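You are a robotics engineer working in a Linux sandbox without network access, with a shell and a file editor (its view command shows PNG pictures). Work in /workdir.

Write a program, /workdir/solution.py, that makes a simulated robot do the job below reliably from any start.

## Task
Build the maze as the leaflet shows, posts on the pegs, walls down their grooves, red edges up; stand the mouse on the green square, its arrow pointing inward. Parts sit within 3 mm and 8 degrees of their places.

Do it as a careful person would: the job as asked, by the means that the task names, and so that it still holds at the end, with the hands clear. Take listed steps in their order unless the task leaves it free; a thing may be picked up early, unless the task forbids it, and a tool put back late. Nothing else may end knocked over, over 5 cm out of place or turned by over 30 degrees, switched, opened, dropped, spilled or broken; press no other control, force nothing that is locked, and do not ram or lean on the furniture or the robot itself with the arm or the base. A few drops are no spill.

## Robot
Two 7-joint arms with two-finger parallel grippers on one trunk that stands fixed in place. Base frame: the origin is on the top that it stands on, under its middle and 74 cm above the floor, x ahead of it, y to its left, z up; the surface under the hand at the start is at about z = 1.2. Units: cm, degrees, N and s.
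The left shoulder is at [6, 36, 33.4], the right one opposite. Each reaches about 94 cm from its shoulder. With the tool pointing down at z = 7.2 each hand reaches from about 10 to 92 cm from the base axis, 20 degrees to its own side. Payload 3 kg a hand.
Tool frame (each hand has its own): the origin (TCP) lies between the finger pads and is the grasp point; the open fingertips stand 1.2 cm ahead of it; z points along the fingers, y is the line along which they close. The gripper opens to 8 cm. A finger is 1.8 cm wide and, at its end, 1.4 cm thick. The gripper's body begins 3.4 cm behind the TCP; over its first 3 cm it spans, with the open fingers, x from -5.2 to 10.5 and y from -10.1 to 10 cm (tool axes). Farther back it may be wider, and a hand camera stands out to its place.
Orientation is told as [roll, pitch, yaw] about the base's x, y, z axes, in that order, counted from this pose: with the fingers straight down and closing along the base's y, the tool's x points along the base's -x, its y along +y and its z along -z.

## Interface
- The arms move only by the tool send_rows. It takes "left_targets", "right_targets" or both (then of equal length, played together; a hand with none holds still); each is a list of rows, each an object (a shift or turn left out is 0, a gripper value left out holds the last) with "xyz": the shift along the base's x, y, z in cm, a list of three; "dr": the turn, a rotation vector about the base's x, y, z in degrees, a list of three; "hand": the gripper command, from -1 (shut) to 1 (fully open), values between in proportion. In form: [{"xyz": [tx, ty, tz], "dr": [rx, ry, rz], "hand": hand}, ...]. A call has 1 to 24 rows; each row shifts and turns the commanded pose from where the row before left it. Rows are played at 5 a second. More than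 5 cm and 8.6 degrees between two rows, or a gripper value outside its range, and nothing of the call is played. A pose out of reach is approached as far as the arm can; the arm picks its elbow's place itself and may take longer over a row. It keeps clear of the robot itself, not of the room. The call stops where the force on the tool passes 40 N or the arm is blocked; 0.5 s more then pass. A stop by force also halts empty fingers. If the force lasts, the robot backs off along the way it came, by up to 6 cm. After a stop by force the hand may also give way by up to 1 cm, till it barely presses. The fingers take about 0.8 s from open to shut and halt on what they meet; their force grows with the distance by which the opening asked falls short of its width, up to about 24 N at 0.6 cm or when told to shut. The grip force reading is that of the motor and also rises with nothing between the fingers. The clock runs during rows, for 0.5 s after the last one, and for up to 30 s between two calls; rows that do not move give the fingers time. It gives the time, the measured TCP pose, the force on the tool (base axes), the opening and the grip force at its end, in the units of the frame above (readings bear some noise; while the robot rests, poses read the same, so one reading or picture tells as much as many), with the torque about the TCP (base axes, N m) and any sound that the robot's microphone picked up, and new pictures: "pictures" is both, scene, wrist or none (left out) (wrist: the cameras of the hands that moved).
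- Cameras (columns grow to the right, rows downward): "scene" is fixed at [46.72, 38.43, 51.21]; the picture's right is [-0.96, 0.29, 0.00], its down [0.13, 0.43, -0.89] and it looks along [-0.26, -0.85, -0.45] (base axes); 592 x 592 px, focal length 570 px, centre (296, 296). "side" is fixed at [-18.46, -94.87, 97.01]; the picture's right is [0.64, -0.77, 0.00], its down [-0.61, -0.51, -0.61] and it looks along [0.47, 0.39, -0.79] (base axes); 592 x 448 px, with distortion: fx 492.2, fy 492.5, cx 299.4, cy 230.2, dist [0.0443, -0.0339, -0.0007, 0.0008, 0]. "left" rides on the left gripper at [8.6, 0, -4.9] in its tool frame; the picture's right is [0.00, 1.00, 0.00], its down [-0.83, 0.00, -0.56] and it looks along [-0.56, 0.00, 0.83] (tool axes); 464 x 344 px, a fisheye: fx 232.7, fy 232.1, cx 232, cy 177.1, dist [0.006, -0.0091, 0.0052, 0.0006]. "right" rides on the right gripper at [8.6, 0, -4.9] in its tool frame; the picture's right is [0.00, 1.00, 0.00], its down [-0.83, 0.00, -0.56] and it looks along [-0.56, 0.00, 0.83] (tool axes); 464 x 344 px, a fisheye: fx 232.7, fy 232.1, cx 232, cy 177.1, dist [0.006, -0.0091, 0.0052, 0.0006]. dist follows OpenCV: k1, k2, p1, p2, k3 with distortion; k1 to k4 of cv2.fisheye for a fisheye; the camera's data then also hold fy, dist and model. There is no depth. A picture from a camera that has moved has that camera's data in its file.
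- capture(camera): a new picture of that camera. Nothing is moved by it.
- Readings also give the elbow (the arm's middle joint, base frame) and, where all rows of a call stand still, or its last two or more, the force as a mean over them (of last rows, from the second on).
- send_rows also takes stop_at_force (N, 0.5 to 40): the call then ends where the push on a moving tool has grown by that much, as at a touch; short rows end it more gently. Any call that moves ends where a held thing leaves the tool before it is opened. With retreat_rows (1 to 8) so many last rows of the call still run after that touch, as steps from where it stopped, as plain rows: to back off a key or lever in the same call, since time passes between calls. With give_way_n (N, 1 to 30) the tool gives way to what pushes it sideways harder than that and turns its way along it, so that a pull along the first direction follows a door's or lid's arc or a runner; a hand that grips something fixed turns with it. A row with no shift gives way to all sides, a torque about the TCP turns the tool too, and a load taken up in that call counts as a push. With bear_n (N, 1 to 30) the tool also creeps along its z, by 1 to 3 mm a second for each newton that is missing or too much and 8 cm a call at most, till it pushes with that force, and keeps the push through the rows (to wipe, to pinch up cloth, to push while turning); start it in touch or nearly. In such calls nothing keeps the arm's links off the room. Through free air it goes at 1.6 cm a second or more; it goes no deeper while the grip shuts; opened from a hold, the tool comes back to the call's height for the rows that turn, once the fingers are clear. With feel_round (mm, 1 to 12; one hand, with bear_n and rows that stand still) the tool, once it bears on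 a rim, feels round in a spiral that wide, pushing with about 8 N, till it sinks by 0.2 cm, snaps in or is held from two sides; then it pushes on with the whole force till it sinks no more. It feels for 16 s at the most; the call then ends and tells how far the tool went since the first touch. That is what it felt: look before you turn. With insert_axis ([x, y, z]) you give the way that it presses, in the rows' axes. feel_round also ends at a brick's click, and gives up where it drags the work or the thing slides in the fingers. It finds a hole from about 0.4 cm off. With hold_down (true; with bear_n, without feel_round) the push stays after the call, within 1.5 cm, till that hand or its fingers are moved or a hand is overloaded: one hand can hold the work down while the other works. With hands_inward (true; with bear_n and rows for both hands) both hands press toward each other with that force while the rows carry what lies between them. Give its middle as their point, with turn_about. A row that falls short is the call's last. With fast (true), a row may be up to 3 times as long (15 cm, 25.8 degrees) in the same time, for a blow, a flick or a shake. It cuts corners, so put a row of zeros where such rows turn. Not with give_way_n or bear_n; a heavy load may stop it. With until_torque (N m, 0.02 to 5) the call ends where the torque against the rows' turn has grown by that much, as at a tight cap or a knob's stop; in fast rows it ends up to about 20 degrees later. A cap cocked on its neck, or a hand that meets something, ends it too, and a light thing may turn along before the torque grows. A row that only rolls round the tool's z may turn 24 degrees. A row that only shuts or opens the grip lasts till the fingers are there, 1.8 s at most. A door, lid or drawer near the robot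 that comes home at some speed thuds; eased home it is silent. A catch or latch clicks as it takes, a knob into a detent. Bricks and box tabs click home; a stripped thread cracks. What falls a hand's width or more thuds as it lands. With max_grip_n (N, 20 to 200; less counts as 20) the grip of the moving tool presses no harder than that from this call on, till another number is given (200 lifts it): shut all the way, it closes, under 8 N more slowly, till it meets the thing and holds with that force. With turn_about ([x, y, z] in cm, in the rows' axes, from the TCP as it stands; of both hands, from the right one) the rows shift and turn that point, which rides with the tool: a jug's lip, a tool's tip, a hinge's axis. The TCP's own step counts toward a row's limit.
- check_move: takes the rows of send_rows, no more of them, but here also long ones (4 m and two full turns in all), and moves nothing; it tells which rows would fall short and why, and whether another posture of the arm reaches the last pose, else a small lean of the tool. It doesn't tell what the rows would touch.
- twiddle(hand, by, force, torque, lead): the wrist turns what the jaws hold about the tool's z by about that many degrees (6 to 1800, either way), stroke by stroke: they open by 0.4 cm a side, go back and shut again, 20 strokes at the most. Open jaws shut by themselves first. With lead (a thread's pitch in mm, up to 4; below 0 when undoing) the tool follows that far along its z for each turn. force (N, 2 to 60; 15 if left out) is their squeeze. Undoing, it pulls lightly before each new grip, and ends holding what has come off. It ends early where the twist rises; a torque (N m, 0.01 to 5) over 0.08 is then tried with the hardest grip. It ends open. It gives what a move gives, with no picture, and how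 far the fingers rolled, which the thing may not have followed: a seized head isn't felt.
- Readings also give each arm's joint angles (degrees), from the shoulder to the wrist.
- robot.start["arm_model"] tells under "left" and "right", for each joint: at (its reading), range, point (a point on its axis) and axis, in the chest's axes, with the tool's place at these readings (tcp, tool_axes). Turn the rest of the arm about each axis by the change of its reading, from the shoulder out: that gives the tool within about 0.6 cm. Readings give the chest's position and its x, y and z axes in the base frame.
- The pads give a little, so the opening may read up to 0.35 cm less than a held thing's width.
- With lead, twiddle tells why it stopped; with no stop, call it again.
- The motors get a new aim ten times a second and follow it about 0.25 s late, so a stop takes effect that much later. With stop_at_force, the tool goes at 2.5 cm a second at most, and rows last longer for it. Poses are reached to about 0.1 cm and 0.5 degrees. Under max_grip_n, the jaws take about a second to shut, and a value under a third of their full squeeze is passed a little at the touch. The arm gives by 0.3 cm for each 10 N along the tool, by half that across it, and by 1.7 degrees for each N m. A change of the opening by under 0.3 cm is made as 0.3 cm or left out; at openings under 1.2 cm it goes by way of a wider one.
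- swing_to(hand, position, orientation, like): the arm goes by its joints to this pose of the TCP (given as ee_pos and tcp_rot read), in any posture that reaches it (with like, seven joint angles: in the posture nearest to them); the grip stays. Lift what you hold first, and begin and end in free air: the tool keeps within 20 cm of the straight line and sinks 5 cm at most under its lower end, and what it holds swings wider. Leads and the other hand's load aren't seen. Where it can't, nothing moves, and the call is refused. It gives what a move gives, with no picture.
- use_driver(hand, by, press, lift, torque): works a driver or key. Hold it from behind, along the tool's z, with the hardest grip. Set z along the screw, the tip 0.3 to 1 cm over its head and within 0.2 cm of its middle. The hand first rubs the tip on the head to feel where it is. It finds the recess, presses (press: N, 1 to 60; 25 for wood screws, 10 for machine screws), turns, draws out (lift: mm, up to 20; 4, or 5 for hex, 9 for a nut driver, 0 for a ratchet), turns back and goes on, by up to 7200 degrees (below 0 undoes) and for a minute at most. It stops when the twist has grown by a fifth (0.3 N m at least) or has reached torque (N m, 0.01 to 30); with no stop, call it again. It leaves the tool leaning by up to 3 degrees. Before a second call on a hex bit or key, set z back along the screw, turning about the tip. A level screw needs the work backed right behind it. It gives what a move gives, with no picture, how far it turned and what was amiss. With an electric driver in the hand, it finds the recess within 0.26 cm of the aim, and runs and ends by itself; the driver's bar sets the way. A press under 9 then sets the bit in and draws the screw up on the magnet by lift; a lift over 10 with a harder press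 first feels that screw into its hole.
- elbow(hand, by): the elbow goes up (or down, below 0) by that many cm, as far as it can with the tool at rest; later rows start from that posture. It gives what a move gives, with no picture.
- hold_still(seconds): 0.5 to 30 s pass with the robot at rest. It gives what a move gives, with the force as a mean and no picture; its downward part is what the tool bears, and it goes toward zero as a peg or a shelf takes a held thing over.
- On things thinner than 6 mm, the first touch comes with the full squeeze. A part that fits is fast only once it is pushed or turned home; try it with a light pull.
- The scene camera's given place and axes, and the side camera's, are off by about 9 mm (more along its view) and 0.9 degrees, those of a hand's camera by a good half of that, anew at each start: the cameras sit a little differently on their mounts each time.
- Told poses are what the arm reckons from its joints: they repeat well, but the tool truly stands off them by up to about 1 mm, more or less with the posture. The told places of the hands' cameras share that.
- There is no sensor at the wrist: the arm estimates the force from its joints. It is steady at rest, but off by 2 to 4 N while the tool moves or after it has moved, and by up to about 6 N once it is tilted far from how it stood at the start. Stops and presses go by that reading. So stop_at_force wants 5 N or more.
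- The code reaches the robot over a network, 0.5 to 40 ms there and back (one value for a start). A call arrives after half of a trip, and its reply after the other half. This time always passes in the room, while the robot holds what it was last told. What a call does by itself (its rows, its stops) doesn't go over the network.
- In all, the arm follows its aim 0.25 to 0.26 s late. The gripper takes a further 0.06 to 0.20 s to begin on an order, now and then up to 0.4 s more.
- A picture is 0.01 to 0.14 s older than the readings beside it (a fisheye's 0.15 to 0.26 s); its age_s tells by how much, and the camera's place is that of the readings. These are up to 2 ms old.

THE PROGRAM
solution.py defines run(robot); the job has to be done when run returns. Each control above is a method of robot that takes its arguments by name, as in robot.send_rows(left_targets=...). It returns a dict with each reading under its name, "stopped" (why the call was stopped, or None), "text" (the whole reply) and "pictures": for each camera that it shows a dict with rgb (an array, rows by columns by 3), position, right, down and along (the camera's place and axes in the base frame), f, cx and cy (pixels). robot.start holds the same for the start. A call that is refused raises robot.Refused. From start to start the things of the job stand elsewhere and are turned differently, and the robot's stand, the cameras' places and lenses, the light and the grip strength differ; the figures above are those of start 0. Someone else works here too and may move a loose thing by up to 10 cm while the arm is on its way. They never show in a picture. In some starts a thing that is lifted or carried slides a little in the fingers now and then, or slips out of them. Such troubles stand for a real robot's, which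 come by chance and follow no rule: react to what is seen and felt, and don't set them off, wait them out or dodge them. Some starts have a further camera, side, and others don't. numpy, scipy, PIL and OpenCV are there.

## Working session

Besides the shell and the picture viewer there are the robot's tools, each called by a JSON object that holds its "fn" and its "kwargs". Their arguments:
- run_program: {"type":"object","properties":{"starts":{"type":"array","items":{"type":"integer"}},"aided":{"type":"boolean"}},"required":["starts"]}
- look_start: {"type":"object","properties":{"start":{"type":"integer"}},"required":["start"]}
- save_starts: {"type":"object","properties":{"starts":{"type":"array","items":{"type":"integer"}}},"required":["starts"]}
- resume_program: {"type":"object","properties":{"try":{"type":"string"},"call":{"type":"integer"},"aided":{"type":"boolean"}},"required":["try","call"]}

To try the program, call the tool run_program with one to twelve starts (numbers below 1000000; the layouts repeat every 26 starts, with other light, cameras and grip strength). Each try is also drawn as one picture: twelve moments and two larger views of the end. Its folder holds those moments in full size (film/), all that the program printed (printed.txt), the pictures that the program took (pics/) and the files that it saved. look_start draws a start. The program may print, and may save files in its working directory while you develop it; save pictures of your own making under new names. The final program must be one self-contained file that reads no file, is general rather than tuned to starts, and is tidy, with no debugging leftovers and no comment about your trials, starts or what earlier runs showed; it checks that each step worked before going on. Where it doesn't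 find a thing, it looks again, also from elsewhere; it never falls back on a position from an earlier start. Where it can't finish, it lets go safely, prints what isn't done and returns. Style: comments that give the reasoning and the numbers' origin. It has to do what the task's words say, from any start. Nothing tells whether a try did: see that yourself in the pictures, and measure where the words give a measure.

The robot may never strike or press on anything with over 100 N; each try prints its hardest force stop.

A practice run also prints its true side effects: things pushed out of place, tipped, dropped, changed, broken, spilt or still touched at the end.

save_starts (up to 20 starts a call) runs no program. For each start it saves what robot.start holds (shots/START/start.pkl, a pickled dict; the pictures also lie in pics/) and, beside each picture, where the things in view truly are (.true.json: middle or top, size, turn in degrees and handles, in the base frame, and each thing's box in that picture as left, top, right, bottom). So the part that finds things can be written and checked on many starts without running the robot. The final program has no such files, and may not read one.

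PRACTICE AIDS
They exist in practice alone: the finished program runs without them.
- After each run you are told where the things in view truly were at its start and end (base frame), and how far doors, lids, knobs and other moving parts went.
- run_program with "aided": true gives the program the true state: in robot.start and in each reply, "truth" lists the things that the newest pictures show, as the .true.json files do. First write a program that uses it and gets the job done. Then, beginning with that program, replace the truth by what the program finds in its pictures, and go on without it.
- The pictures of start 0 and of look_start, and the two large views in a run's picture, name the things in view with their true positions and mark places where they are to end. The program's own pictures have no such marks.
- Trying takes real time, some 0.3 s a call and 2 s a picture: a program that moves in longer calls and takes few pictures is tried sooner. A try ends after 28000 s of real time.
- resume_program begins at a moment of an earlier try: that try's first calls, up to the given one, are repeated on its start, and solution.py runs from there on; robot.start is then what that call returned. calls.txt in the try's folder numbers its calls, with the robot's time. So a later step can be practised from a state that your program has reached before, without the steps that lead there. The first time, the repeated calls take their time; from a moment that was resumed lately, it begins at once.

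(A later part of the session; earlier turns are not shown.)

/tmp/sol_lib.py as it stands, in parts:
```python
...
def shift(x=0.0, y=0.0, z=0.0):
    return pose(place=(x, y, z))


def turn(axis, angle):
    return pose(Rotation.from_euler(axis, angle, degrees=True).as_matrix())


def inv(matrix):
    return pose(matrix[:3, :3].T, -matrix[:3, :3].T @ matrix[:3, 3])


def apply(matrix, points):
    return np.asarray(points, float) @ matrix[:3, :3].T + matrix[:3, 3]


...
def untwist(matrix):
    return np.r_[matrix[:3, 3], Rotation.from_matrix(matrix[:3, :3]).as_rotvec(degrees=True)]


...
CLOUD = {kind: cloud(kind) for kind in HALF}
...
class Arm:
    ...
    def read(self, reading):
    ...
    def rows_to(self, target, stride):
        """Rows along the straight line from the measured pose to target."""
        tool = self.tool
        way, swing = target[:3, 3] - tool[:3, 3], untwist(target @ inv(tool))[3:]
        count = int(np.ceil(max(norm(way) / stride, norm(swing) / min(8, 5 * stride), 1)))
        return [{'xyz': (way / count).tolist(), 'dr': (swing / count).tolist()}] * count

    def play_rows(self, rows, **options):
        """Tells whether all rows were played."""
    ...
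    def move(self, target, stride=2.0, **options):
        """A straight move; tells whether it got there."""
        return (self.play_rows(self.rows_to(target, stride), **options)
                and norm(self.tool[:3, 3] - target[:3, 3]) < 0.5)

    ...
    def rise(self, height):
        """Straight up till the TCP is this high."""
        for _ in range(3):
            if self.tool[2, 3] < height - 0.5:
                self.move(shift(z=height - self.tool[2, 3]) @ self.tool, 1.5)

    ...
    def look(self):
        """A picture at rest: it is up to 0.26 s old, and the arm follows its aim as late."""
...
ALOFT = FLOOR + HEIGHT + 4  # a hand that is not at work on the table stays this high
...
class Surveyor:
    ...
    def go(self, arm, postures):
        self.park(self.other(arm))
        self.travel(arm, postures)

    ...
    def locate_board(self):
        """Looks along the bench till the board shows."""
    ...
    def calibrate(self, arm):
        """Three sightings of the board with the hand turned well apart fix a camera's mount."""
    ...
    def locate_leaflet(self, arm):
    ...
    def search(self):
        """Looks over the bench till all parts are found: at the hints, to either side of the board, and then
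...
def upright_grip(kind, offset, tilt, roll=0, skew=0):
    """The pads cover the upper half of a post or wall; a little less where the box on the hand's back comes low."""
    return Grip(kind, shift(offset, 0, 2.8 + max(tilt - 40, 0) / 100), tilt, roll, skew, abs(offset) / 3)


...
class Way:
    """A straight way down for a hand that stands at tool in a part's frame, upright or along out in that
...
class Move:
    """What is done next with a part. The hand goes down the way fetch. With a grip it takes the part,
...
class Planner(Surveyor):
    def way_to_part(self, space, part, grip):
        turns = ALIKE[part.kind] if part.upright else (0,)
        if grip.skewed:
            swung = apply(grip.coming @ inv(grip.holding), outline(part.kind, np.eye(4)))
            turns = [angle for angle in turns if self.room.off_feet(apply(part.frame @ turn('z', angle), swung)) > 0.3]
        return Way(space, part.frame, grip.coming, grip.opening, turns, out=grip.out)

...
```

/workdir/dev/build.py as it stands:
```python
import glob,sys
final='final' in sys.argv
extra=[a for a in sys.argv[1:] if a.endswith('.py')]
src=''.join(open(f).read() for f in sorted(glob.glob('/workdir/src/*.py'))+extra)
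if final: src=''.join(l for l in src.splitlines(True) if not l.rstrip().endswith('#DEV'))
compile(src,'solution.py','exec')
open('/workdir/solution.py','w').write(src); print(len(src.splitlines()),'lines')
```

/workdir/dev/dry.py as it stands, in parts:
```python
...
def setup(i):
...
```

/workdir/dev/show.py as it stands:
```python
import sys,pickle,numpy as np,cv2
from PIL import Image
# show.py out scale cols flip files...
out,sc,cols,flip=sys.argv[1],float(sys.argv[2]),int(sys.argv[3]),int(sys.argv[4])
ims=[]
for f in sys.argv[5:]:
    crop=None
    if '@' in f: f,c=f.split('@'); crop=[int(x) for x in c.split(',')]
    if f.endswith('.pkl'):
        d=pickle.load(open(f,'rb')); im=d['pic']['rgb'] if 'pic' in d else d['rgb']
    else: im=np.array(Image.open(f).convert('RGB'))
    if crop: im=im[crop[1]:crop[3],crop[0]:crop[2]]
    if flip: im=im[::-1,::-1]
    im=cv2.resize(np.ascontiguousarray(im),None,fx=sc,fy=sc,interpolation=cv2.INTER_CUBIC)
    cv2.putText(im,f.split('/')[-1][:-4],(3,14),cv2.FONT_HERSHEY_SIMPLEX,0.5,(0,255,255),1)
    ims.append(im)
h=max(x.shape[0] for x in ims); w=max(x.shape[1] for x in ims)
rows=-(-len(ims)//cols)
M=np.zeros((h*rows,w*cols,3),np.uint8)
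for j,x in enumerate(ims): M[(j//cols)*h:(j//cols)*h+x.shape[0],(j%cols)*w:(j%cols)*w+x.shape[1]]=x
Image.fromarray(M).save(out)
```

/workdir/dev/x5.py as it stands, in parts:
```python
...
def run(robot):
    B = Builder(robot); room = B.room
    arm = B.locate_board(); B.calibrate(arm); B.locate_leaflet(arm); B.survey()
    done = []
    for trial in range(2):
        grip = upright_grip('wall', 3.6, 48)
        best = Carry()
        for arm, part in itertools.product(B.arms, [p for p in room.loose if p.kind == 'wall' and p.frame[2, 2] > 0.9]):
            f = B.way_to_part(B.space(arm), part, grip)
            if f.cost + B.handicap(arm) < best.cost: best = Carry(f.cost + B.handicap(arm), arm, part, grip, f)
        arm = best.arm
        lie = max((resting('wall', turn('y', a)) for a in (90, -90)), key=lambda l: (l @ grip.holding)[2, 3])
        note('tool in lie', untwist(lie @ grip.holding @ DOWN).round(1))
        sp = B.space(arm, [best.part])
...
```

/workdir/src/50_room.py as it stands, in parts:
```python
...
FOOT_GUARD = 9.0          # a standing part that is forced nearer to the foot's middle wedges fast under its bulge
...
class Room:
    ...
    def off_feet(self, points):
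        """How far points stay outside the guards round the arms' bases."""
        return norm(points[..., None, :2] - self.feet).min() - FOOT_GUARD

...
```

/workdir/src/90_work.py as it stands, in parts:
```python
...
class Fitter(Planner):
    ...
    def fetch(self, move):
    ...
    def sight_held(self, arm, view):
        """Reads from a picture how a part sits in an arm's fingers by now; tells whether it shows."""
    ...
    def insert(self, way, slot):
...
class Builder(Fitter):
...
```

```bash
cd /workdir && cat src/80_plan.py
```

```text
# ---------------------------------------------------------------------------
# Grips
# ---------------------------------------------------------------------------

HOVER = 6.5  # over a grip's pose: a held part's foot then passes 1.7 cm over the rim
SLACK = 0.7  # how much wider than a part the fingers open to let it go
STAND_OFF = 15.0  # how far from the part a hand begins and ends a handover


def tip_depth(tilt, roll=0):
    """How far the lowest corner of a pad lies under the TCP."""
    return 1.2 * np.cos(np.radians(tilt)) + 0.9 * abs(np.sin(np.radians(tilt))) + abs(roll) / 20


@functools.cache
def on_its_tips(tilt, roll):
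    """The pose of a tool that stands on the lowest corners of its shut fingers."""
    tool = turn('x', roll) @ turn('y', tilt) @ DOWN
    corners = apply(tool, list(itertools.product((-0.9, 0.9), (-1.4, 1.4), (1.2,))))
    return pose(place=-corners[corners[:, 2] < corners[:, 2].min() + 0.01].mean(0)) @ tool


class Grip:
    """How a hand holds a part. The TCP is at base in the part's frame, whose y is the line on
    which the fingers close; the hand is tilted about that line (above 0 the camera goes up).
    Where nothing else reaches, it may come rolled and skewed; the closing pads then turn
    the part to suit them. up is upward in the part's frame."""

    def __init__(self, kind, base, tilt=0, roll=0, skew=0, cost=0, up=Z):
        self.kind, self.base, self.upright = kind, base, base[2, 2] > 0.99
        # A hand is tilted far to reach in beside an arm's base, so it comes and goes on a slant.
        self.out = up + 0.6 * (tilt > 30) * (base @ turn('z', skew))[:3, 0]
        self.skewed = skew != 0
        self.holding = base @ turn('y', tilt) @ DOWN
        coming = base @ turn('z', skew) @ turn('x', roll) @ turn('y', tilt) @ DOWN
        low, high = self.between(self.holding, (0,), 0)
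        self.width = high - low
        # The fingers pass the part with 0.5 cm to spare, all the way down.
        low, high = self.between(coming, np.arange(0, HEIGHT, 0.6), 0.25)
        self.coming, self.opening = coming @ shift(y=(low + high) / 2), high - low + 1.0
        self.cost = cost + abs(tilt) / 30 + abs(roll) / 15 + abs(skew) / 20
        self.name = (base[:3, 3].round(1).tolist(), base[:3, 1].round().tolist(), round(tilt), round(roll), round(skew)) #DEV

    def between(self, tool, heights, margin):
        """From where to where along the closing line the part lies in the fingers' way; backward if nowhere."""
        tools = [pose(place=height * self.out) @ tool for height in heights]
        x, y, z = np.vstack([apply(inv(each), CLOUD[self.kind]) for each in tools]).T
        met = y[(np.abs(x) < 0.9 + margin) & (z < 1.2 + margin)]
        return met.min(initial=8), met.max(initial=-8)


def upright_grip(kind, offset, tilt, roll=0, skew=0):
    """The pads cover the upper half of a post or wall; a little less where the box on the hand's back comes low."""
    return Grip(kind, shift(offset, 0, 2.8 + max(tilt - 40, 0) / 100), tilt, roll, skew, abs(offset) / 3)


def mouse_grips(tilt, roll=0, skew=0):
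    """By its block from before and behind, by its wheels, or from nose to tail. At the block the
    fingertips stay 0.35 cm over the chips, so as to open clear of them."""
    return [Grip('mouse', flat(x, 0, side + flip, clear + tip_depth(tilt, roll)), tilt, roll, skew, cost)
            for flip in (0, 180)
            for x, clear, side, cost in ((BLOCK_AT, 1.05, 90, 0), (BLOCK_AT, 0.5, 0, 0.3), (0, 0.17, 90, 1.5))]


def by_cost(grips):
    return sorted((grip for grip in grips if grip.width > 0.5 and grip.opening <= 8), key=lambda grip: grip.cost)


@functools.cache
def fine_grips(kind):
    """Those that are exact enough to build with."""
    tilts = (0, 12, -10, 24)
    if kind == 'mouse':
        return by_cost(grip for tilt in tilts for grip in mouse_grips(tilt))
    if kind == 'post':
        return by_cost(upright_grip(kind, 0, tilt) for tilt in tilts)
    # A wall right before an arm's base can be put in only from the side, held by its very end.
    sideways = [(3, 36), (3.6, 48), (3.9, 60)]
    return by_cost(upright_grip(kind, *each) for each in list(itertools.product((0, 1.8, -1.8, 3), tilts)) + sideways)


@functools.cache
def rough_grips(kind):
    """All those that will do to move an upright part to a handier place."""
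    dice, tilts = np.random.default_rng(0), (0, 12, -10, 24, -22, 36, 48, 60)
    if kind == 'mouse':
        return by_cost(grip for each in itertools.product(tilts, (0, 12, -12), (0, 18, -18))
                       for grip in mouse_grips(*each))
    # Tilted far, the pads reach 1.5 cm past the TCP, which may then stay short of the part.
    offsets, short, most = ((0, 1.8, -1.8, 3, -3, 3.9, -3.9), 4.4, 48) if kind == 'wall' else ((0,), 1.1, 35)
    square = list(itertools.product(offsets, tilts))
    slanted = [(*each, dice.choice((0, dice.uniform(-26, 26))), dice.uniform(-most, most)) for each in square * 28]
    # With so little of it between them, pads that come much askew squeeze the part out.
    shallow = itertools.product((short,), (48, 60), (0,), range(-18, 19, 3))
    return by_cost(upright_grip(kind, *each) for each in itertools.chain(square, slanted, shallow))


def fallen_grips(kind, frame):
    """Grips for a part that lies anyhow: across each of its axes that is about level, as deep as may be."""
    up, grips, points = frame[2, :3], [], CLOUD[kind]
    if kind == 'mouse':
        # By its wheels, either way; its tapered nose gives a hold only from above or below.
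        wheels = points[np.abs(points[:, 0] - BLOCK_AT) < BLOCK_HALF]
        lines = [(Y, AXLE, wheels, 2), (Z, AXLE, wheels, 2)] + [(X, NONE, points, 3)] * int(abs(up[2]) > 0.85)
        shares = (0,)
    else:
        lines = [(axis, HEIGHT / 2 * Z, points, 2) for axis in (X, Y, Z)[kind == 'wall':]]
        shares = (0, 0.55, -0.55, 0.8, -0.8)
    for (axis, middle, body, cost), sign in itertools.product(lines, (1, -1)):
        if abs(axis @ up) > 0.75:
            continue
        along = np.cross(sign * axis, up) / norm(np.cross(axis, up))
        level = pose(np.array([along, sign * axis, np.cross(along, sign * axis)]).T, middle)
        x, _, z = apply(inv(level), body).T
        slope = np.degrees(np.arcsin(sign * axis @ up))
        rolls = (0, 14, -14) if abs(slope) < 8 else (0, -slope / 2, -slope)
        for share, tilt, roll, depth in itertools.product(shares, (0, 20, -16, 36), rolls, (2, 1.4, 0.83, 0.6)):
            offset = share * x.max()
            height = z[np.abs(x - offset) < 0.6].max() - depth + tip_depth(tilt)
            grips.append(Grip(kind, level @ shift(offset, 0, height), tilt, roll, 0,
                              cost + 2.5 * max(1.4 - depth, 0) + abs(share), up))
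    return by_cost(grips)


@functools.lru_cache(500)
def taking_grips(given):
    """The upright grips by which the other hand can take over a part that one holds by the
    given grip, as (cost, grip)."""
    found, kind, tilts = [], given.kind, (0, 15, 30, -12, -24)
    # 0.3 cm higher than for building, which leaves the other fingers room on a post.
    grips = ([grip for tilt in tilts for grip in mouse_grips(tilt)] if kind == 'mouse' else
             [Grip(kind, turn('z', angle) @ shift(offset, 0, 3.1), tilt, cost=abs(offset) / 3) for tilt in tilts
              for offset in ((1.8, -1.8, 3, -3, 0) if kind == 'wall' else (0,)) for angle in ALIKE[kind]])
    for grip in grips:
        moments = ([((given.holding, given.width), (shift(z=back) @ grip.holding, grip.opening + 1))
                    for back in (0, 1.5, 4, 8)]
                   + [((given.holding @ shift(z=-back), given.width + SLACK), (grip.holding, grip.width))
                      for back in (0, 1.5, 4, 8)])
        gap = np.inf
        for moment in moments:
            gap = min(gap, hands_apart(*moment)) if gap > 0.2 else 0
        if gap > 0.2:
            found.append((grip.cost / 2 + 3 * max(0.9 - gap, 0), grip))
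    return sorted(found, key=lambda each: each[0])


# ---------------------------------------------------------------------------
# Choosing a part, an arm and a grip
# ---------------------------------------------------------------------------

class Way:
    """A straight way down for a hand that stands at tool in a part's frame, upright or along out in that
    frame. Of the part's like poses it takes the one that suits the arm best; it may have to end short of it."""

    def __init__(self, space, frame, tool, opening, turns=(0,), shorts=(0,), out=None):
        self.arm, self.cost, self.frame, self.postures, self.short = space.arm, np.inf, frame, [], 0
        for short, angle in itertools.product(shorts, turns):
            if short < self.cost:
                turned = frame @ turn('z', angle)
                up = Z if out is None else turned[:3, :3] @ out
                # On a slant, the hand may meet things that are clear of it at either end.
                heights = (short, HOVER / 2, HOVER) if norm(up[:2]) < 0.1 else np.linspace(short, HOVER, 7)
                line = [pose(place=height * up) @ turned @ tool for height in heights]
                cost, postures = space.descent(line, self.arm.hand(opening))
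                if cost + short < self.cost:
                    self.cost, self.frame, self.postures, self.short = cost + short, turned, postures, short
        self.end = shift(z=self.short) @ self.frame @ tool


class Move:
    """What is done next with a part. The hand goes down the way fetch. With a grip it takes the part,
    to a slot if there is a way bring; without one it makes a stroke, from beside the part or on its top."""

    def __init__(self, cost=np.inf, part=None, fetch=None, grip=None, bring=None, stroke=None, beside=False):
        self.cost, self.part, self.fetch, self.grip, self.bring = cost, part, fetch, grip, bring
        self.stroke, self.beside = stroke, beside


class Planner(Surveyor):

    def way_to_part(self, space, part, grip):
        turns = ALIKE[part.kind] if part.upright else (0,)
        if grip.skewed:
            swung = apply(grip.coming @ inv(grip.holding), outline(part.kind, np.eye(4)))
            turns = [angle for angle in turns if self.room.off_feet(apply(part.frame @ turn('z', angle), swung)) > 0.3]
        return Way(space, part.frame, grip.coming, grip.opening, turns, out=grip.out)

    def way_to_slot(self, space, slot, tool, width):
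        # A wall that is well in its grooves may be let go early; it slides down by itself.
        shorts = (0, 0.8, 1.4, 2.0) if slot[0] == 'wall' else (0,)
        return Way(space, self.room.board @ seat(slot), tool, width + SLACK, ALIKE[slot[0]], shorts)

    def direct(self, slot, parts, without=(), known=None):
        """The cheapest move of one of these parts straight into a slot. The ways to the slot are kept in known."""
        best, known = Move(), {} if known is None else known
        parts = [part for part in parts if part.upright and part.kind == slot[0]]
        for arm in sorted(self.arms, key=self.handicap):
            space = self.space(arm, without)
            for grip in fine_grips(slot[0]):
                cost = self.handicap(arm) + grip.cost
                if cost >= best.cost or not parts:
                    break
                if (arm, grip) not in known:
                    known[arm, grip] = self.way_to_slot(space, slot, grip.holding, grip.width)
                bring = known[arm, grip]
                for part in parts:
                    if cost + bring.cost < best.cost:
                        fetch = self.way_to_part(space, part, grip)
                        if cost + bring.cost + fetch.cost < best.cost:
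                            best = Move(cost + bring.cost + fetch.cost, part, fetch, grip, bring)
        return best

    def pick(self, parts, without=(), ceiling=np.inf):
        """The cheapest way to take up one of these parts at all; the search ends at a ceiling of the cost."""
        best = Move(ceiling)
        for part in parts:
            grips = rough_grips(part.kind) if part.upright else fallen_grips(part.kind, part.frame)
            for arm in self.arms:
                space = self.space(arm, without)
                for grip in grips:
                    cost = self.handicap(arm) + grip.cost
                    if cost >= best.cost:
                        break
                    fetch = self.way_to_part(space, part, grip)
                    cost += fetch.cost
                    if cost < best.cost and not grip.upright:
                        # What the other hand cannot take over will have to be laid down and taken again.
                        cost += min((each for each, _ in taking_grips(grip)), default=6)
                    if cost < best.cost:
                        best = Move(cost, part, fetch, grip)
        return best

    def touch(self, part, points, stroke=NONE, beside=False):
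        """The cheapest way to bring the tips of the shut fingers to one of these points, on a part's
        top or beside it, and to make a stroke from there. The earlier points are preferred."""
        best = Move()
        spaces = [(self.space(arm, [] if beside else [part]), self.space(arm, [part])) for arm in self.arms]
        yaws = np.degrees(np.arctan2(stroke[1], stroke[0])) + np.arange(0, 360, 90 if beside else 30)
        choices = itertools.product((0, 15, -15), (0, 20, 40, 50, 60), enumerate(points), spaces, yaws)
        for roll, tilt, (rank, point), (first, later), yaw in choices:
            # On a part's top, the edge of a tilted finger slips more readily than its flat end.
            cost = self.handicap(first.arm) + (tilt / (28 if beside else 22)) ** 2 + abs(roll) / 7 + rank / 4
            ways, worst = [], 0
            for place in np.linspace(point, point + stroke, 1 + int(np.ceil(norm(stroke) / 1.5))):
                if cost + worst < best.cost:
                    frame = flat(*place[:2], yaw, place[2])
                    ways.append(Way(later if ways else first, frame, on_its_tips(tilt, roll), 0))
                    worst = max(worst, ways[-1].cost)
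            if cost + worst < best.cost:
                best = Move(cost + worst, part, ways[0], stroke=stroke, beside=beside)
        return best

    def slides(self, part):
        """The shifts that a part is free to make on its floor, as (cost, shift); the roomier their end the better."""
        room, options, on_board = self.room, [], self.room.on_board(part.middle)
        around = Boxes(room.things([part])[int(on_board):] + room.blockers())
        bodies = Boxes(room.fixtures())
        points = apply(part.frame, CLOUD[part.kind][::5])

        def gap(slide):
            return min(around.distance(points + slide).min(), room.off_feet(points + slide) - 0.3)

        least = min(gap(NONE), 0.2) - 0.1
        for heading in np.arange(0, 360, 11.25):
            ahead = apply(turn('z', yaw_of(part.frame) + heading), X)
            # A standing wall is so narrow that it topples if it is dragged more than about 25 degrees off its line.
            across = abs(part.frame[:3, 1] @ ahead) * (part.upright and part.kind == 'wall')
            for length in itertools.takewhile(lambda length: gap(length * ahead) > least, np.arange(0.5, 12.5, 0.5)):
                end = part.middle + length * ahead
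                if length in (1.5, 3, 5, 8, 12) and (room.on_board(end) if on_board else room.on_table(end)):
                    roominess = min(gap(length * ahead), 4) + min(bodies.distance(end), 15) / 3
                    options.append((length / 10 + (10 if across > 0.42 else 3 * across) - roominess, length * ahead))
        return sorted(options, key=lambda option: option[0])

    def strokes(self, part, beside):
        """The pushes from beside a part, or else the drags by its top, the most promising first;
        as (move, the part's pose after it)."""
        points, floor = apply(part.frame, CLOUD[part.kind]), self.room.floor(part.middle)
        # Dragged, it follows best if pressed in its middle; of a wall only an end may be within reach.
        offsets = {'post': (0,), 'wall': (0, 2, -2, 3.6, -3.6), 'mouse': (BLOCK_AT,)}[part.kind]
        spots = apply(part.frame, [(x, 0, TALL[part.kind] / 2) for x in offsets])
        tops = [np.r_[spot[:2], points[norm(points[:, :2] - spot[:2]) < 0.9, 2].max()] for spot in spots]
        for cost, slide in self.slides(part)[:40]:
            # For a push the tips come down 2.1 cm behind the part, 0.7 cm clear of it.
            ahead = slide / norm(slide)
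            behind = part.middle + (((points - part.middle) @ ahead).min() - 2.1) * ahead
            starts = [np.r_[(behind + aside * np.cross(Z, ahead))[:2], floor + height]
                      for height in ((0.3, 1.7) if points[:, 2].max() > floor + 3 else (0.3,))
                      for aside in (0, 0.5, -0.5)]
            move = self.touch(part, starts, slide + 0.7 * ahead, beside) if beside else self.touch(part, tops, slide)
            if move.part:
                move.cost += cost + 2 * (not beside)  # a push is surer
                yield move, laid_flat(part.kind, pose(place=slide) @ part.frame, floor)

    def shoving(self, part):
        """A stroke that gets a part out of a tight place: to where it can be taken, or else has more room."""
        best = Move()
        strokes = (itertools.islice(self.strokes(part, beside), 6) for beside in (True, False))
        for move, frame in itertools.chain(*strokes):
            if move.cost < best.cost:
                there = Loose(part.kind, frame)
                onward = self.pick([there], [part], min(best.cost - move.cost, 6 if there.upright else 16))
                move.cost += onward.cost if onward.part else 20
                best = min(best, move, key=lambda each: each.cost)
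        return best

    def moves(self, slot):
        """Moves toward filling a slot, in the order of preference; some may be impossible."""
        room = self.room
        parts = [part for part in room.loose if part.kind == slot[0]]
        others = [part for part in room.loose if part.kind != slot[0]]
        # What has fallen on the board is easiest to get at before more walls stand,
        # and a wall in the open side would fence in what is right before it.
        front = slot[0] == 'wall' and slot[1][1] == slot[2][1] == 0
        strays = [part for part in room.loose
                  if room.on_board(part.middle) or front and apart(part.frame, room.board @ seat(slot)) < 8]
        yield self.direct(slot, [part for part in strays if room.on_board(part.middle)], strays)
        yield self.pick(strays)
        yield from map(self.shoving, strays)
        yield self.direct(slot, parts)
        yield from (self.shoving(part) for part in parts if part.escapes > 3)
        yield self.pick(parts)
        # Parts of other kinds may stand in the way.
        hemmed = self.pick(parts, others).part
        for other in sorted(others, key=lambda other: apart(other.frame, hemmed.frame))[:3] if hemmed else ():
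            yield self.pick([other])
        yield from map(self.shoving, parts)

    def order(self, step):
        """A step's slots, those nearest to an arm's base first: the hand has least room there."""
        return sorted(step, key=lambda slot: min(apart(self.room.board @ seat(slot), pose(place=arm.shoulder))
                                                 for arm in self.arms))

    # -- where a held part can go --

    def spots(self):
        """Free places on the table beside and before the board, the roomiest first."""
        things = Boxes(self.room.things() + self.room.blockers())
        spots = [self.room.board @ shift(x, y) for x in range(-20, 9, 4) for y in range(-44, 45, 4)]
        spots = [(min(things.distance(spot[:3, 3] + Z), self.room.off_feet(spot[:3, 3])), spot)
                 for spot in spots if self.room.on_table(spot[:3, 3])]
        return [spot for room, spot in sorted(spots, key=lambda each: -each[0]) if room > 5.5]

    def staging(self, arm, rest, slot):
        """The way down to a free spot for the held part, resting at rest; or None. A part
        for the slot should be able to go into it from there."""
        held, space, known, options = arm.held, self.space(arm), {}, []
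        for spot in self.spots():
            for yaw in range(0, 360, 45):
                way = Way(space, spot @ turn('z', yaw) @ rest, inv(held.frame), held.width + SLACK)
                if way.cost < np.inf:
                    part = Loose(held.kind, way.frame)
                    onward = self.direct(slot, [part], known=known).cost if part.upright and held.kind == slot[0] else 0
                    options.append((way.cost + min(onward, 100), way))
            if sum(cost < 100 for cost, _ in options) > 20 or len(options) > 200:
                break
        return min(options, key=lambda option: option[0])[1] if options else None

    def meeting(self, giver):
        """Where the other hand can take over the giver's part: its grip, and the postures
        of the giver and of the taker at STAND_OFF; or None."""
        taker, holding, best = self.other(giver), inv(giver.held.frame), (np.inf, None)
        give_space, take_space = self.space(giver), self.space(taker)
        dice = np.random.default_rng(len(self.room.mishaps))
        for grip_cost, grip in taking_grips(giver.held.grip)[:6]:
            # Both hands point down as well as they can, each from its own side.
            ahead, across = grip.holding[:3, 2] + holding[:3, 2], grip.holding[:3, 2] - holding[:3, 2]
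            level = Rotation.align_vectors([np.sign(giver.shoulder[1]) * Y, -Z], [across, ahead + 0.01], [np.inf, 1])[0]
            for _ in range(60):
                middle, askew = dice.uniform((26, -32, 15), (46, 32, 27)), dice.normal(0, (15, 15, 35))
                frame = twist(np.r_[middle, askew]) @ pose(level.as_matrix()) @ shift(z=-HEIGHT / 2)
                # A part that fell from here would be harder to get off the board than off the table.
                cost = grip_cost + middle[2] / 10 + self.room.on_board(middle) + max(2 * (frame @ holding)[2, 2] + 1, 0)
                line = [frame @ holding @ shift(z=-back) for back in (STAND_OFF, STAND_OFF / 2, 0)]
                give_cost, gives = give_space.descent(line, giver.shape(), ALOFT)
                if cost + give_cost < best[0]:
                    line = [frame @ shift(z=back) @ grip.holding for back in (0, STAND_OFF / 2, STAND_OFF)]
                    take_cost, takes = take_space.descent(line, taker.hand(grip.opening), ALOFT)
                    if cost + give_cost + take_cost < best[0]:
                        takes = takes[Space(self.room, taker, gives[0]).link_gaps(takes) > STAND_OFF / 3]
                        if len(takes):
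                            best = cost + give_cost + take_cost, (grip, gives[:1], takes)
        note('meeting cost', best[0]) #DEV
        return best[1]
```

```bash
cd /workdir && R=runs/049_start500017; python dev/show.py /tmp/a.png 1.1 3 0 $R/v074.pkl $R/v075.pkl $R/v086.pkl; cat dev/dry.py | head -40; ls shots | head -40 | tr '\n' ' '
```

```text
import sys; sys.path.insert(0,'dev')
from feas import *
LEAF={}
try: LEAF=eval(open('dev/leaf.txt').read())
except Exception: pass
def setup(i):
    P=world(i); room=P.room
    last=[P.arms[0]]; P.last=last; P.handicap=lambda arm: 0.3*(arm is not last[0])
    for arm in P.arms: arm.reading=dict(arm.reading); arm.reading[arm.side+'_joint angles']=list(room.parked(arm))
    if i in LEAF: room.leaflet=room.board@flat(*LEAF[i])
    else:
        ys=[(inv(room.board)@p.frame)[1,3] for p in room.loose if (inv(room.board)@p.frame)[0,3]>17]
        room.leaflet=room.board@shift(18,min([0]+[y-25 for y in ys if y>0])+max([0]+[y+25 for y in ys if y<0]))
    return P
if __name__=='__main__':
  for i in map(int,sys.argv[1:]):
    P=setup(i); room=P.room; t0=time.time(); n=0
    try:
      for step in LEAFLET:
        for slot in P.order(step):
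            for k in range(5):
                c=next((m for m in P.moves(slot) if m.part),None)
                if c is None: raise Failed('none')
                n+=1; arm=P.last[0]=c.fetch.arm
                room.loose.remove(c.part); to=None
                if c.grip is None:
                    print(i,slot,'PUSH' if c.beside else 'DRAG',arm.side,c.part.kind,c.part.frame[:2,3].round(1),c.stroke.round(1),untwist(c.fetch.end@DOWN).round(1),'%.1f'%c.cost,flush=True)
                    room.loose.append(Loose(c.part.kind,pose(place=c.stroke*(1-0.7*c.beside/norm(c.stroke)))@c.part.frame)); continue
                if not c.bring:
                    arm.held=Held(c.grip,c.grip.width,c.grip.holding); to=P.staging(arm,np.eye(4),slot); arm.held=None
                    room.loose.append(Loose(c.part.kind,to.frame))
                if c.cost>5.5 or not c.bring or slot[0]=="mouse" and c.cost>1.6: print(i,slot,arm.side,c.part.kind,c.part.frame[:2,3].round(1),c.grip.name,'%.1f'%c.cost,'direct short %.1f'%c.bring.short if c.bring else 'relay %s'%to.frame[:2,3].round(),flush=True)
                if c.bring: room.built.append(slot); break
            else: raise Failed('loop')
    except Failed as e: print(i,slot,'FAILED',e,[(p.kind,p.frame[:2,3].round(1)) for p in room.loose if p.kind==slot[0]])
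    print(i,'carries',n,'cpu %.0f'%(time.time()-t0),flush=True)
0 1 10 11 12 13 14 15 16 17 18 19 2 20 21 22 23 24 25 3 4 5 6 7 8 9 
```

View /tmp/a.png

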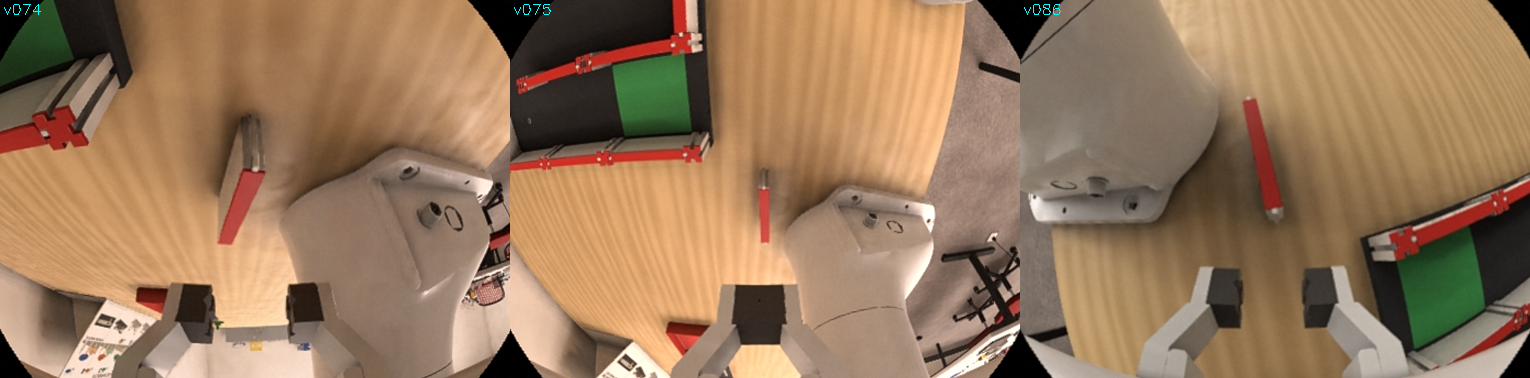

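```bash
cd /workdir && sed -n 135,285p src/50_room.py | grep -n "def \|\"\"\"" | head -30; cat > dev/x16.py <<'E'


def run(robot):
    B = Builder(robot); room = B.room
    arm = B.locate_board(); B.calibrate(arm); B.locate_leaflet(arm); B.search()
    arm = B.arms[0]
    foot = room.feet[0]
    grip = upright_grip('wall', 3.3, 24)
    space = B.space(arm)
    ways = [(B.way_to_part(space, p, grip), p) for p in room.loose if p.kind == 'wall']
    way, part = min(ways, key=lambda w: w[0].cost)
    B.fetch(Move(0, part, way, grip))
    B.sight_held(arm, arm.look())
    for az in (20, 45, 0, -25, 65):
        for yaw in (0, 25, -25, 50, -50, 75, -75):
            def frame(d, h):
                return shift(*foot, h) @ turn('z', az) @ shift(d) @ turn('z', yaw) @ shift(4.25)
            space = B.space(arm)
            ws = [Way(space, frame(d, 0.3), inv(arm.held.frame), 1.0) for d in (11.2, 8.3)]
            if max(w.cost for w in ws) < np.inf:
                break
        else:
            print('az', az, 'no way'); continue
        try:
            B.go(arm, ws[0].postures)
            out = []
            for h in (6.5, 4.0, 2.8, 1.8, 1.0, 0.3):
                arm.move(frame(11.2, h) @ inv(arm.held.frame), 1.0, stop_at_force=8)
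                arm.play_rows(arm.rows_to(frame(8.3, h) @ inv(arm.held.frame), 0.13), stop_at_force=6)
                st = (arm.reading['stopped'] or '')[30:70]
                f = arm.tool @ arm.held.frame
                d = room.off_feet(apply(f, CLOUD['wall'][np.abs(CLOUD['wall'][:, 1]) < 0.2])) + FOOT_GUARD
                F = arm.reading['right_wrist_force']
                arm.move(frame(11.2, h) @ inv(arm.held.frame), 1.0, stop_at_force=8)
                old = arm.held.frame; B.sight_held(arm, arm.look())
                print('az', az, 'yaw', yaw, 'h', h, 'd %.2f' % d, F, st, untwist(inv(old) @ arm.held.frame).round(1)[[0, 2, 4]])
            arm.rise(ALOFT + 1)
        except (Failed, Slipped) as e:
            print('az', az, e)
            if not arm.held: return
            arm.rise(ALOFT + 1)
E
python dev/build.py dev/x16.py
```

```text
5:    def __init__(self, room, arm, other_posture, without=()):
18:    def _room_gap(self, points, sway=0, ease=0):
24:    def _gap(self, points, radii, sway=0, ease=0):
33:    def hand_gaps(self, tools, shape):
34:        """For poses of the tool: the gaps of these balls to the big things, to the parts and to the table."""
43:    def link_gaps(self, postures):
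44:        """The gaps of the arm's links, and of its wrist and hand to its own shoulder."""
59:    def postures(self, tool):
60:        """The clear postures at a pose, and how awkward each is (about 1 for each fault)."""
76:    def distrust(self, tool):
77:        """The cost of going again to where something went wrong; twice the very same is enough."""
85:    def descent(self, tools, shape, least=0.15, leeway=0.0):
86:        """For a line of poses from the lowest up: how awkward they are, and the postures at the highest
88:        table; it may use up leeway of the margin round the big things."""
106:    def route(self, start, goal, shape, detour, freedom):
107:        """Postures through which the arm swings clear from start to goal, or None.
110:        its line and sinks less than 5 cm, so longer legs are cut in halves."""
111:        def gaps(postures):
116:        def line(first, last):
119:        def clear(first, last):
122:        def legs(first, last):
2472 lines
```

{"fn": "run_program", "kwargs": {"starts": [9]}}

```text
start 9: the program ran to its end; ended at 61 s after 52 calls; force stops 0; side effects: mz wall5 is still touched; picture: runs/050_start9/film.png
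truly, at the start (base frame, cm): maze post middle [32.3, -38.1, 1.8], turned 38.0 degrees; maze post middle [32.5, 30.9, 1.8], turned 31.0 degrees; maze post middle [34.9, -32.3, 1.8], turned -77.0 degrees; maze post middle [34.2, 42.7, 1.8], turned -129.0 degrees; maze post middle [29.9, -27.4, 1.8], turned 157.0 degrees; maze post middle [14.9, 20.7, 1.8], turned -174.0 degrees; maze wall middle [39.9, 49.3, 1.8], turned -54.0 degrees; maze wall middle [37.7, -26.8, 1.8], turned -172.0 degrees; maze wall middle [21.1, 41.5, 1.8], turned 172.0 degrees; maze wall middle [32.1, -21.6, 1.8], turned 167.0 degrees; maze wall middle [40.1, 36.5, 1.8], turned -166.0 degrees; maze wall middle [50.8, -39.7, 1.8], turned 82.0 degrees; maze wall middle [64.4, 28.3, 1.8], turned 69.0 degrees; maze wall middle [36.6, -43.6, 1.8], turned -95.0 degrees; maze wall middle [32.1, 26.0, 1.8], turned 172.0 degrees; robot mouse middle [12.3, -18.3, 1.1], turned 88.0 degrees
truly, at the end (base frame, cm): maze post middle [32.3, -38.1, 1.8], turned 38.0 degrees; maze post middle [32.5, 30.9, 1.8], turned 31.0 degrees; maze post middle [34.9, -32.3, 1.8], turned -77.0 degrees; maze post middle [34.2, 42.7, 1.8], turned -129.0 degrees; maze post middle [29.9, -27.4, 1.8], turned 157.0 degrees; maze post middle [14.9, 20.7, 1.8], turned -174.0 degrees; maze wall middle [39.9, 49.3, 1.8], turned -54.0 degrees; maze wall middle [37.7, -26.8, 1.8], turned -172.0 degrees; maze wall middle [21.1, 41.5, 1.8], turned 172.0 degrees; maze wall middle [32.1, -21.6, 1.8], turned 167.0 degrees; maze wall middle [40.1, 36.5, 1.8], turned -166.0 degrees; maze wall middle [50.6, -39.6, 8.2], turned 82.0 degrees; maze wall middle [64.4, 28.3, 1.8], turned 69.0 degrees; maze wall middle [36.6, -43.6,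 1.8], turned -95.0 degrees; maze wall middle [32.1, 26.0, 1.8], turned 172.0 degrees; robot mouse middle [12.3, -18.3, 1.1], turned 88.0 degrees
az 20 no way
az 45 no way
az 0 no way
az -25 no way
az 65 no way
```

```bash
cd /workdir && export OMP_NUM_THREADS=1 && cat > /tmp/s.py <<'E'
import sys; sys.path.insert(0,'dev')
from dry import *
P=setup(9); room=P.room
foot=room.feet[0]
for arm in P.arms:
  space=P.space(arm)
  for off,tilt in ((-3.6,-22),(-3.6,0),(3.6,0),(3.6,36),(3.6,48),(3.9,60)):
    grip=upright_grip('wall',off,tilt); s=np.sign(off); res=[]
    for az in (0,20,45,65,-25):
        ok=[]
        for yaw in range(-80,81,20):
            fr=lambda d,h: shift(*foot,h)@turn('z',az)@shift(d)@turn('z',yaw)@shift(4.25)@turn('z',90-90*s)
            if max(Way(space,fr(d,0.3),grip.holding,1.0).cost for d in (11.2,8.6))<np.inf: ok.append(yaw)
        res.append((az,ok))
    print(arm.side,off,tilt,res,flush=True)
E
timeout 500 python /tmp/s.py
```

```text
right -3.6 -22 [(0, []), (20, []), (45, []), (65, []), (-25, [])]
right -3.6 0 [(0, []), (20, []), (45, []), (65, []), (-25, [])]
right 3.6 0 [(0, []), (20, []), (45, []), (65, []), (-25, [])]
right 3.6 36 [(0, [-40, 20]), (20, [-20]), (45, []), (65, []), (-25, [0, 20, 40])]
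right 3.6 48 [(0, [-40, 20, 60]), (20, [-60, -20, 60]), (45, [-60]), (65, []), (-25, [0, 20, 60])]
right 3.9 60 [(0, []), (20, [-60]), (45, []), (65, [-80]), (-25, [60, 80])]
left -3.6 -22 [(0, [0]), (20, [60]), (45, []), (65, [40]), (-25, [40])]
left -3.6 0 [(0, [40]), (20, [0, 20]), (45, [-40, -20]), (65, []), (-25, [])]
left 3.6 0 [(0, []), (20, []), (45, []), (65, []), (-25, [])]
left 3.6 36 [(0, [20]), (20, [-20]), (45, []), (65, []), (-25, [40])]
left 3.6 48 [(0, [20, 60]), (20, [-20, 60]), (45, [-60]), (65, []), (-25, [60])]
left 3.9 60 [(0, []), (20, []), (45, []), (65, [-80]), (-25, [60, 80])]
```

```bash
cd /workdir && python - <<'E'
s=open('dev/x16.py').read()
s=s.replace("upright_grip('wall', 3.3, 24)","upright_grip('wall', 3.6, 48)")
s=s.replace("""    for az in (20, 45, 0, -25, 65):
        for yaw in (0, 25, -25, 50, -50, 75, -75):""","""    for az in (20, 0, -25, 45):
        for yaw in (0, 20, -20, 40, -40, -60, 60):""").replace("8.3","8.6")
open('dev/x16.py','w').write(s)
E
python dev/build.py dev/x16.py
```

```text
2472 lines
```

{"fn": "run_program", "kwargs": {"starts": [9]}}

```text
start 9: the program ran to its end; ended at 242 s after 175 calls; force stops 0; side effects: mz wall5 is still touched; picture: runs/051_start9/film.png
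truly, at the start (base frame, cm): maze post middle [32.3, -38.1, 1.8], turned 38.0 degrees; maze post middle [32.5, 30.9, 1.8], turned 31.0 degrees; maze post middle [34.9, -32.3, 1.8], turned -77.0 degrees; maze post middle [34.2, 42.7, 1.8], turned -129.0 degrees; maze post middle [29.9, -27.4, 1.8], turned 157.0 degrees; maze post middle [14.9, 20.7, 1.8], turned -174.0 degrees; maze wall middle [39.9, 49.3, 1.8], turned -54.0 degrees; maze wall middle [37.7, -26.8, 1.8], turned -172.0 degrees; maze wall middle [21.1, 41.5, 1.8], turned 172.0 degrees; maze wall middle [32.1, -21.6, 1.8], turned 167.0 degrees; maze wall middle [40.1, 36.5, 1.8], turned -166.0 degrees; maze wall middle [50.8, -39.7, 1.8], turned 82.0 degrees; maze wall middle [64.4, 28.3, 1.8], turned 69.0 degrees; maze wall middle [36.6, -43.6, 1.8], turned -95.0 degrees; maze wall middle [32.1, 26.0, 1.8], turned 172.0 degrees; robot mouse middle [12.3, -18.3, 1.1], turned 88.0 degrees
truly, at the end (base frame, cm): maze post middle [32.3, -38.1, 1.8], turned 38.0 degrees; maze post middle [32.5, 30.9, 1.8], turned 31.0 degrees; maze post middle [34.9, -32.3, 1.8], turned -77.0 degrees; maze post middle [34.2, 42.7, 1.8], turned -129.0 degrees; maze post middle [29.8, -27.3, 1.8], turned 157.0 degrees; maze post middle [14.9, 20.7, 1.8], turned -174.0 degrees; maze wall middle [39.9, 49.3, 1.8], turned -54.0 degrees; maze wall middle [37.7, -26.8, 1.8], turned -172.0 degrees; maze wall middle [21.1, 41.5, 1.8], turned 172.0 degrees; maze wall middle [32.1, -21.6, 1.8], turned 167.0 degrees; maze wall middle [40.1, 36.5, 1.8], turned -166.0 degrees; maze wall middle [18.3, -28.5, 8.7], turned -15.0 degrees; maze wall middle [64.4, 28.3, 1.8], turned 69.0 degrees; maze wall middle [36.6, -43.6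, 1.8], turned -95.0 degrees; maze wall middle [32.1, 26.0, 1.8], turned 172.0 degrees; robot mouse middle [12.3, -18.3, 1.1], turned 88.0 degrees
az 20 yaw -20 h 6.5 d 9.41 [0.7, -0.2, -1.3] : the force on the tool changed by as mu [-0.1 -0.  -0. ]
az 20 yaw -20 h 4.0 d 9.34 [0.1, 0.2, 1.3] : the force on the tool changed by as mu [0. 0. 0.]
az 20 yaw -20 h 2.8 d 9.40 [-0.1, 0.8, 0.8] : the force on the tool changed by as mu [-0.  0. -0.]
az 20 yaw -20 h 1.8 d 9.34 [0.7, 1.0, 0.8] : the force on the tool changed by as mu [0. 0. 0.]
az 20 yaw -20 h 1.0 d 9.37 [-0.1, 1.7, 1.1] : the force on the tool changed by as mu [ 0.  -0.1 -0. ]
az 20 yaw -20 h 0.3 d 9.39 [0.7, 0.8, 0.3] : the force on the tool changed by as mu [-0.   0.1  0. ]
az 0 yaw 20 h 6.5 d 9.35 [1.2, 1.3, 1.4] : the force on the tool changed by as mu [-0. -0. -0.]
az 0 yaw 20 h 4.0 d 9.28 [0.8, 0.7, 0.8] : the force on the tool changed by as mu [0. 0. 0.]
az 0 yaw 20 h 2.8 d 9.35 [0.9, 0.9, 2.0] : the force on the tool changed by as mu [-0. -0. -0.]
az 0 yaw 20 h 1.8 d 9.29 [-1.1, 1.9, 0.9] : the force on the tool changed by as mu [-0. -0. -0.]
az 0 yaw 20 h 1.0 d 9.29 [0.7, 1.2, 0.2] : the force on the tool changed by as mu [ 0. -0. -0.]
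az 0 yaw 20 h 0.3 d 9.34 [-0.1, 1.3, 1.2] : the force on the tool changed by as mu [-0.  0.  0.]
az -25 yaw 0 h 6.5 d 9.31 [1.2, -3.0, -0.4] : the force on the tool changed by as mu [-0.  0.  0.]
az -25 yaw 0 h 4.0 d 9.31 [0.5, -1.1, -0.8] : the force on the tool changed by as mu [ 0. -0. -0.]
az -25 yaw 0 h 2.8 d 9.33 [0.2, -2.7, 0.0] : the force on the tool changed by as mu [ 0.  0. -0.]
az -25 yaw 0 h 1.8 d 9.34 [1.0, -2.6, -0.4] : the force on the tool changed by as mu [0. 0. 0.]
az -25 yaw 0 h 1.0 d 9.36 [0.7, -2.4, -0.7] : the force on the tool changed by as mu [-0. -0. -0.]
az -25 yaw 0 h 0.3 d 9.34 [0.6, -2.1, -0.1] : the force on the tool changed by as mu [0. 0. 0.]
az 45 yaw -60 h 6.5 d 9.42 [-0.2, 0.2, 0.1] : the force on the tool changed by as mu [-0. -0. -0.]
az 45 yaw -60 h 4.0 d 9.46 [-0.9, -0.2, 0.0] : the force on the tool changed by as mu [0.1 0.  0. ]
az 45 yaw -60 h 2.8 d 9.54 [-0.6, 0.4, -0.2] : the force on the tool changed by as mu [-0.1 -0.   0. ]
az 45 yaw -60 h 1.8 d 9.44 [-0.4, 1.1, -0.2] : the force on the tool changed by as mu [-0. -0. -0.]
az 45 yaw -60 h 1.0 d 9.50 [0.5, 0.2, 0.1] : the force on the tool changed by as mu [ 0. -0.  0.]
az 45 yaw -60 h 0.3 d 9.52 [-0.4, 0.6, 0.5] : the force on the tool changed by as mu [-0.  0. -0.]
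```

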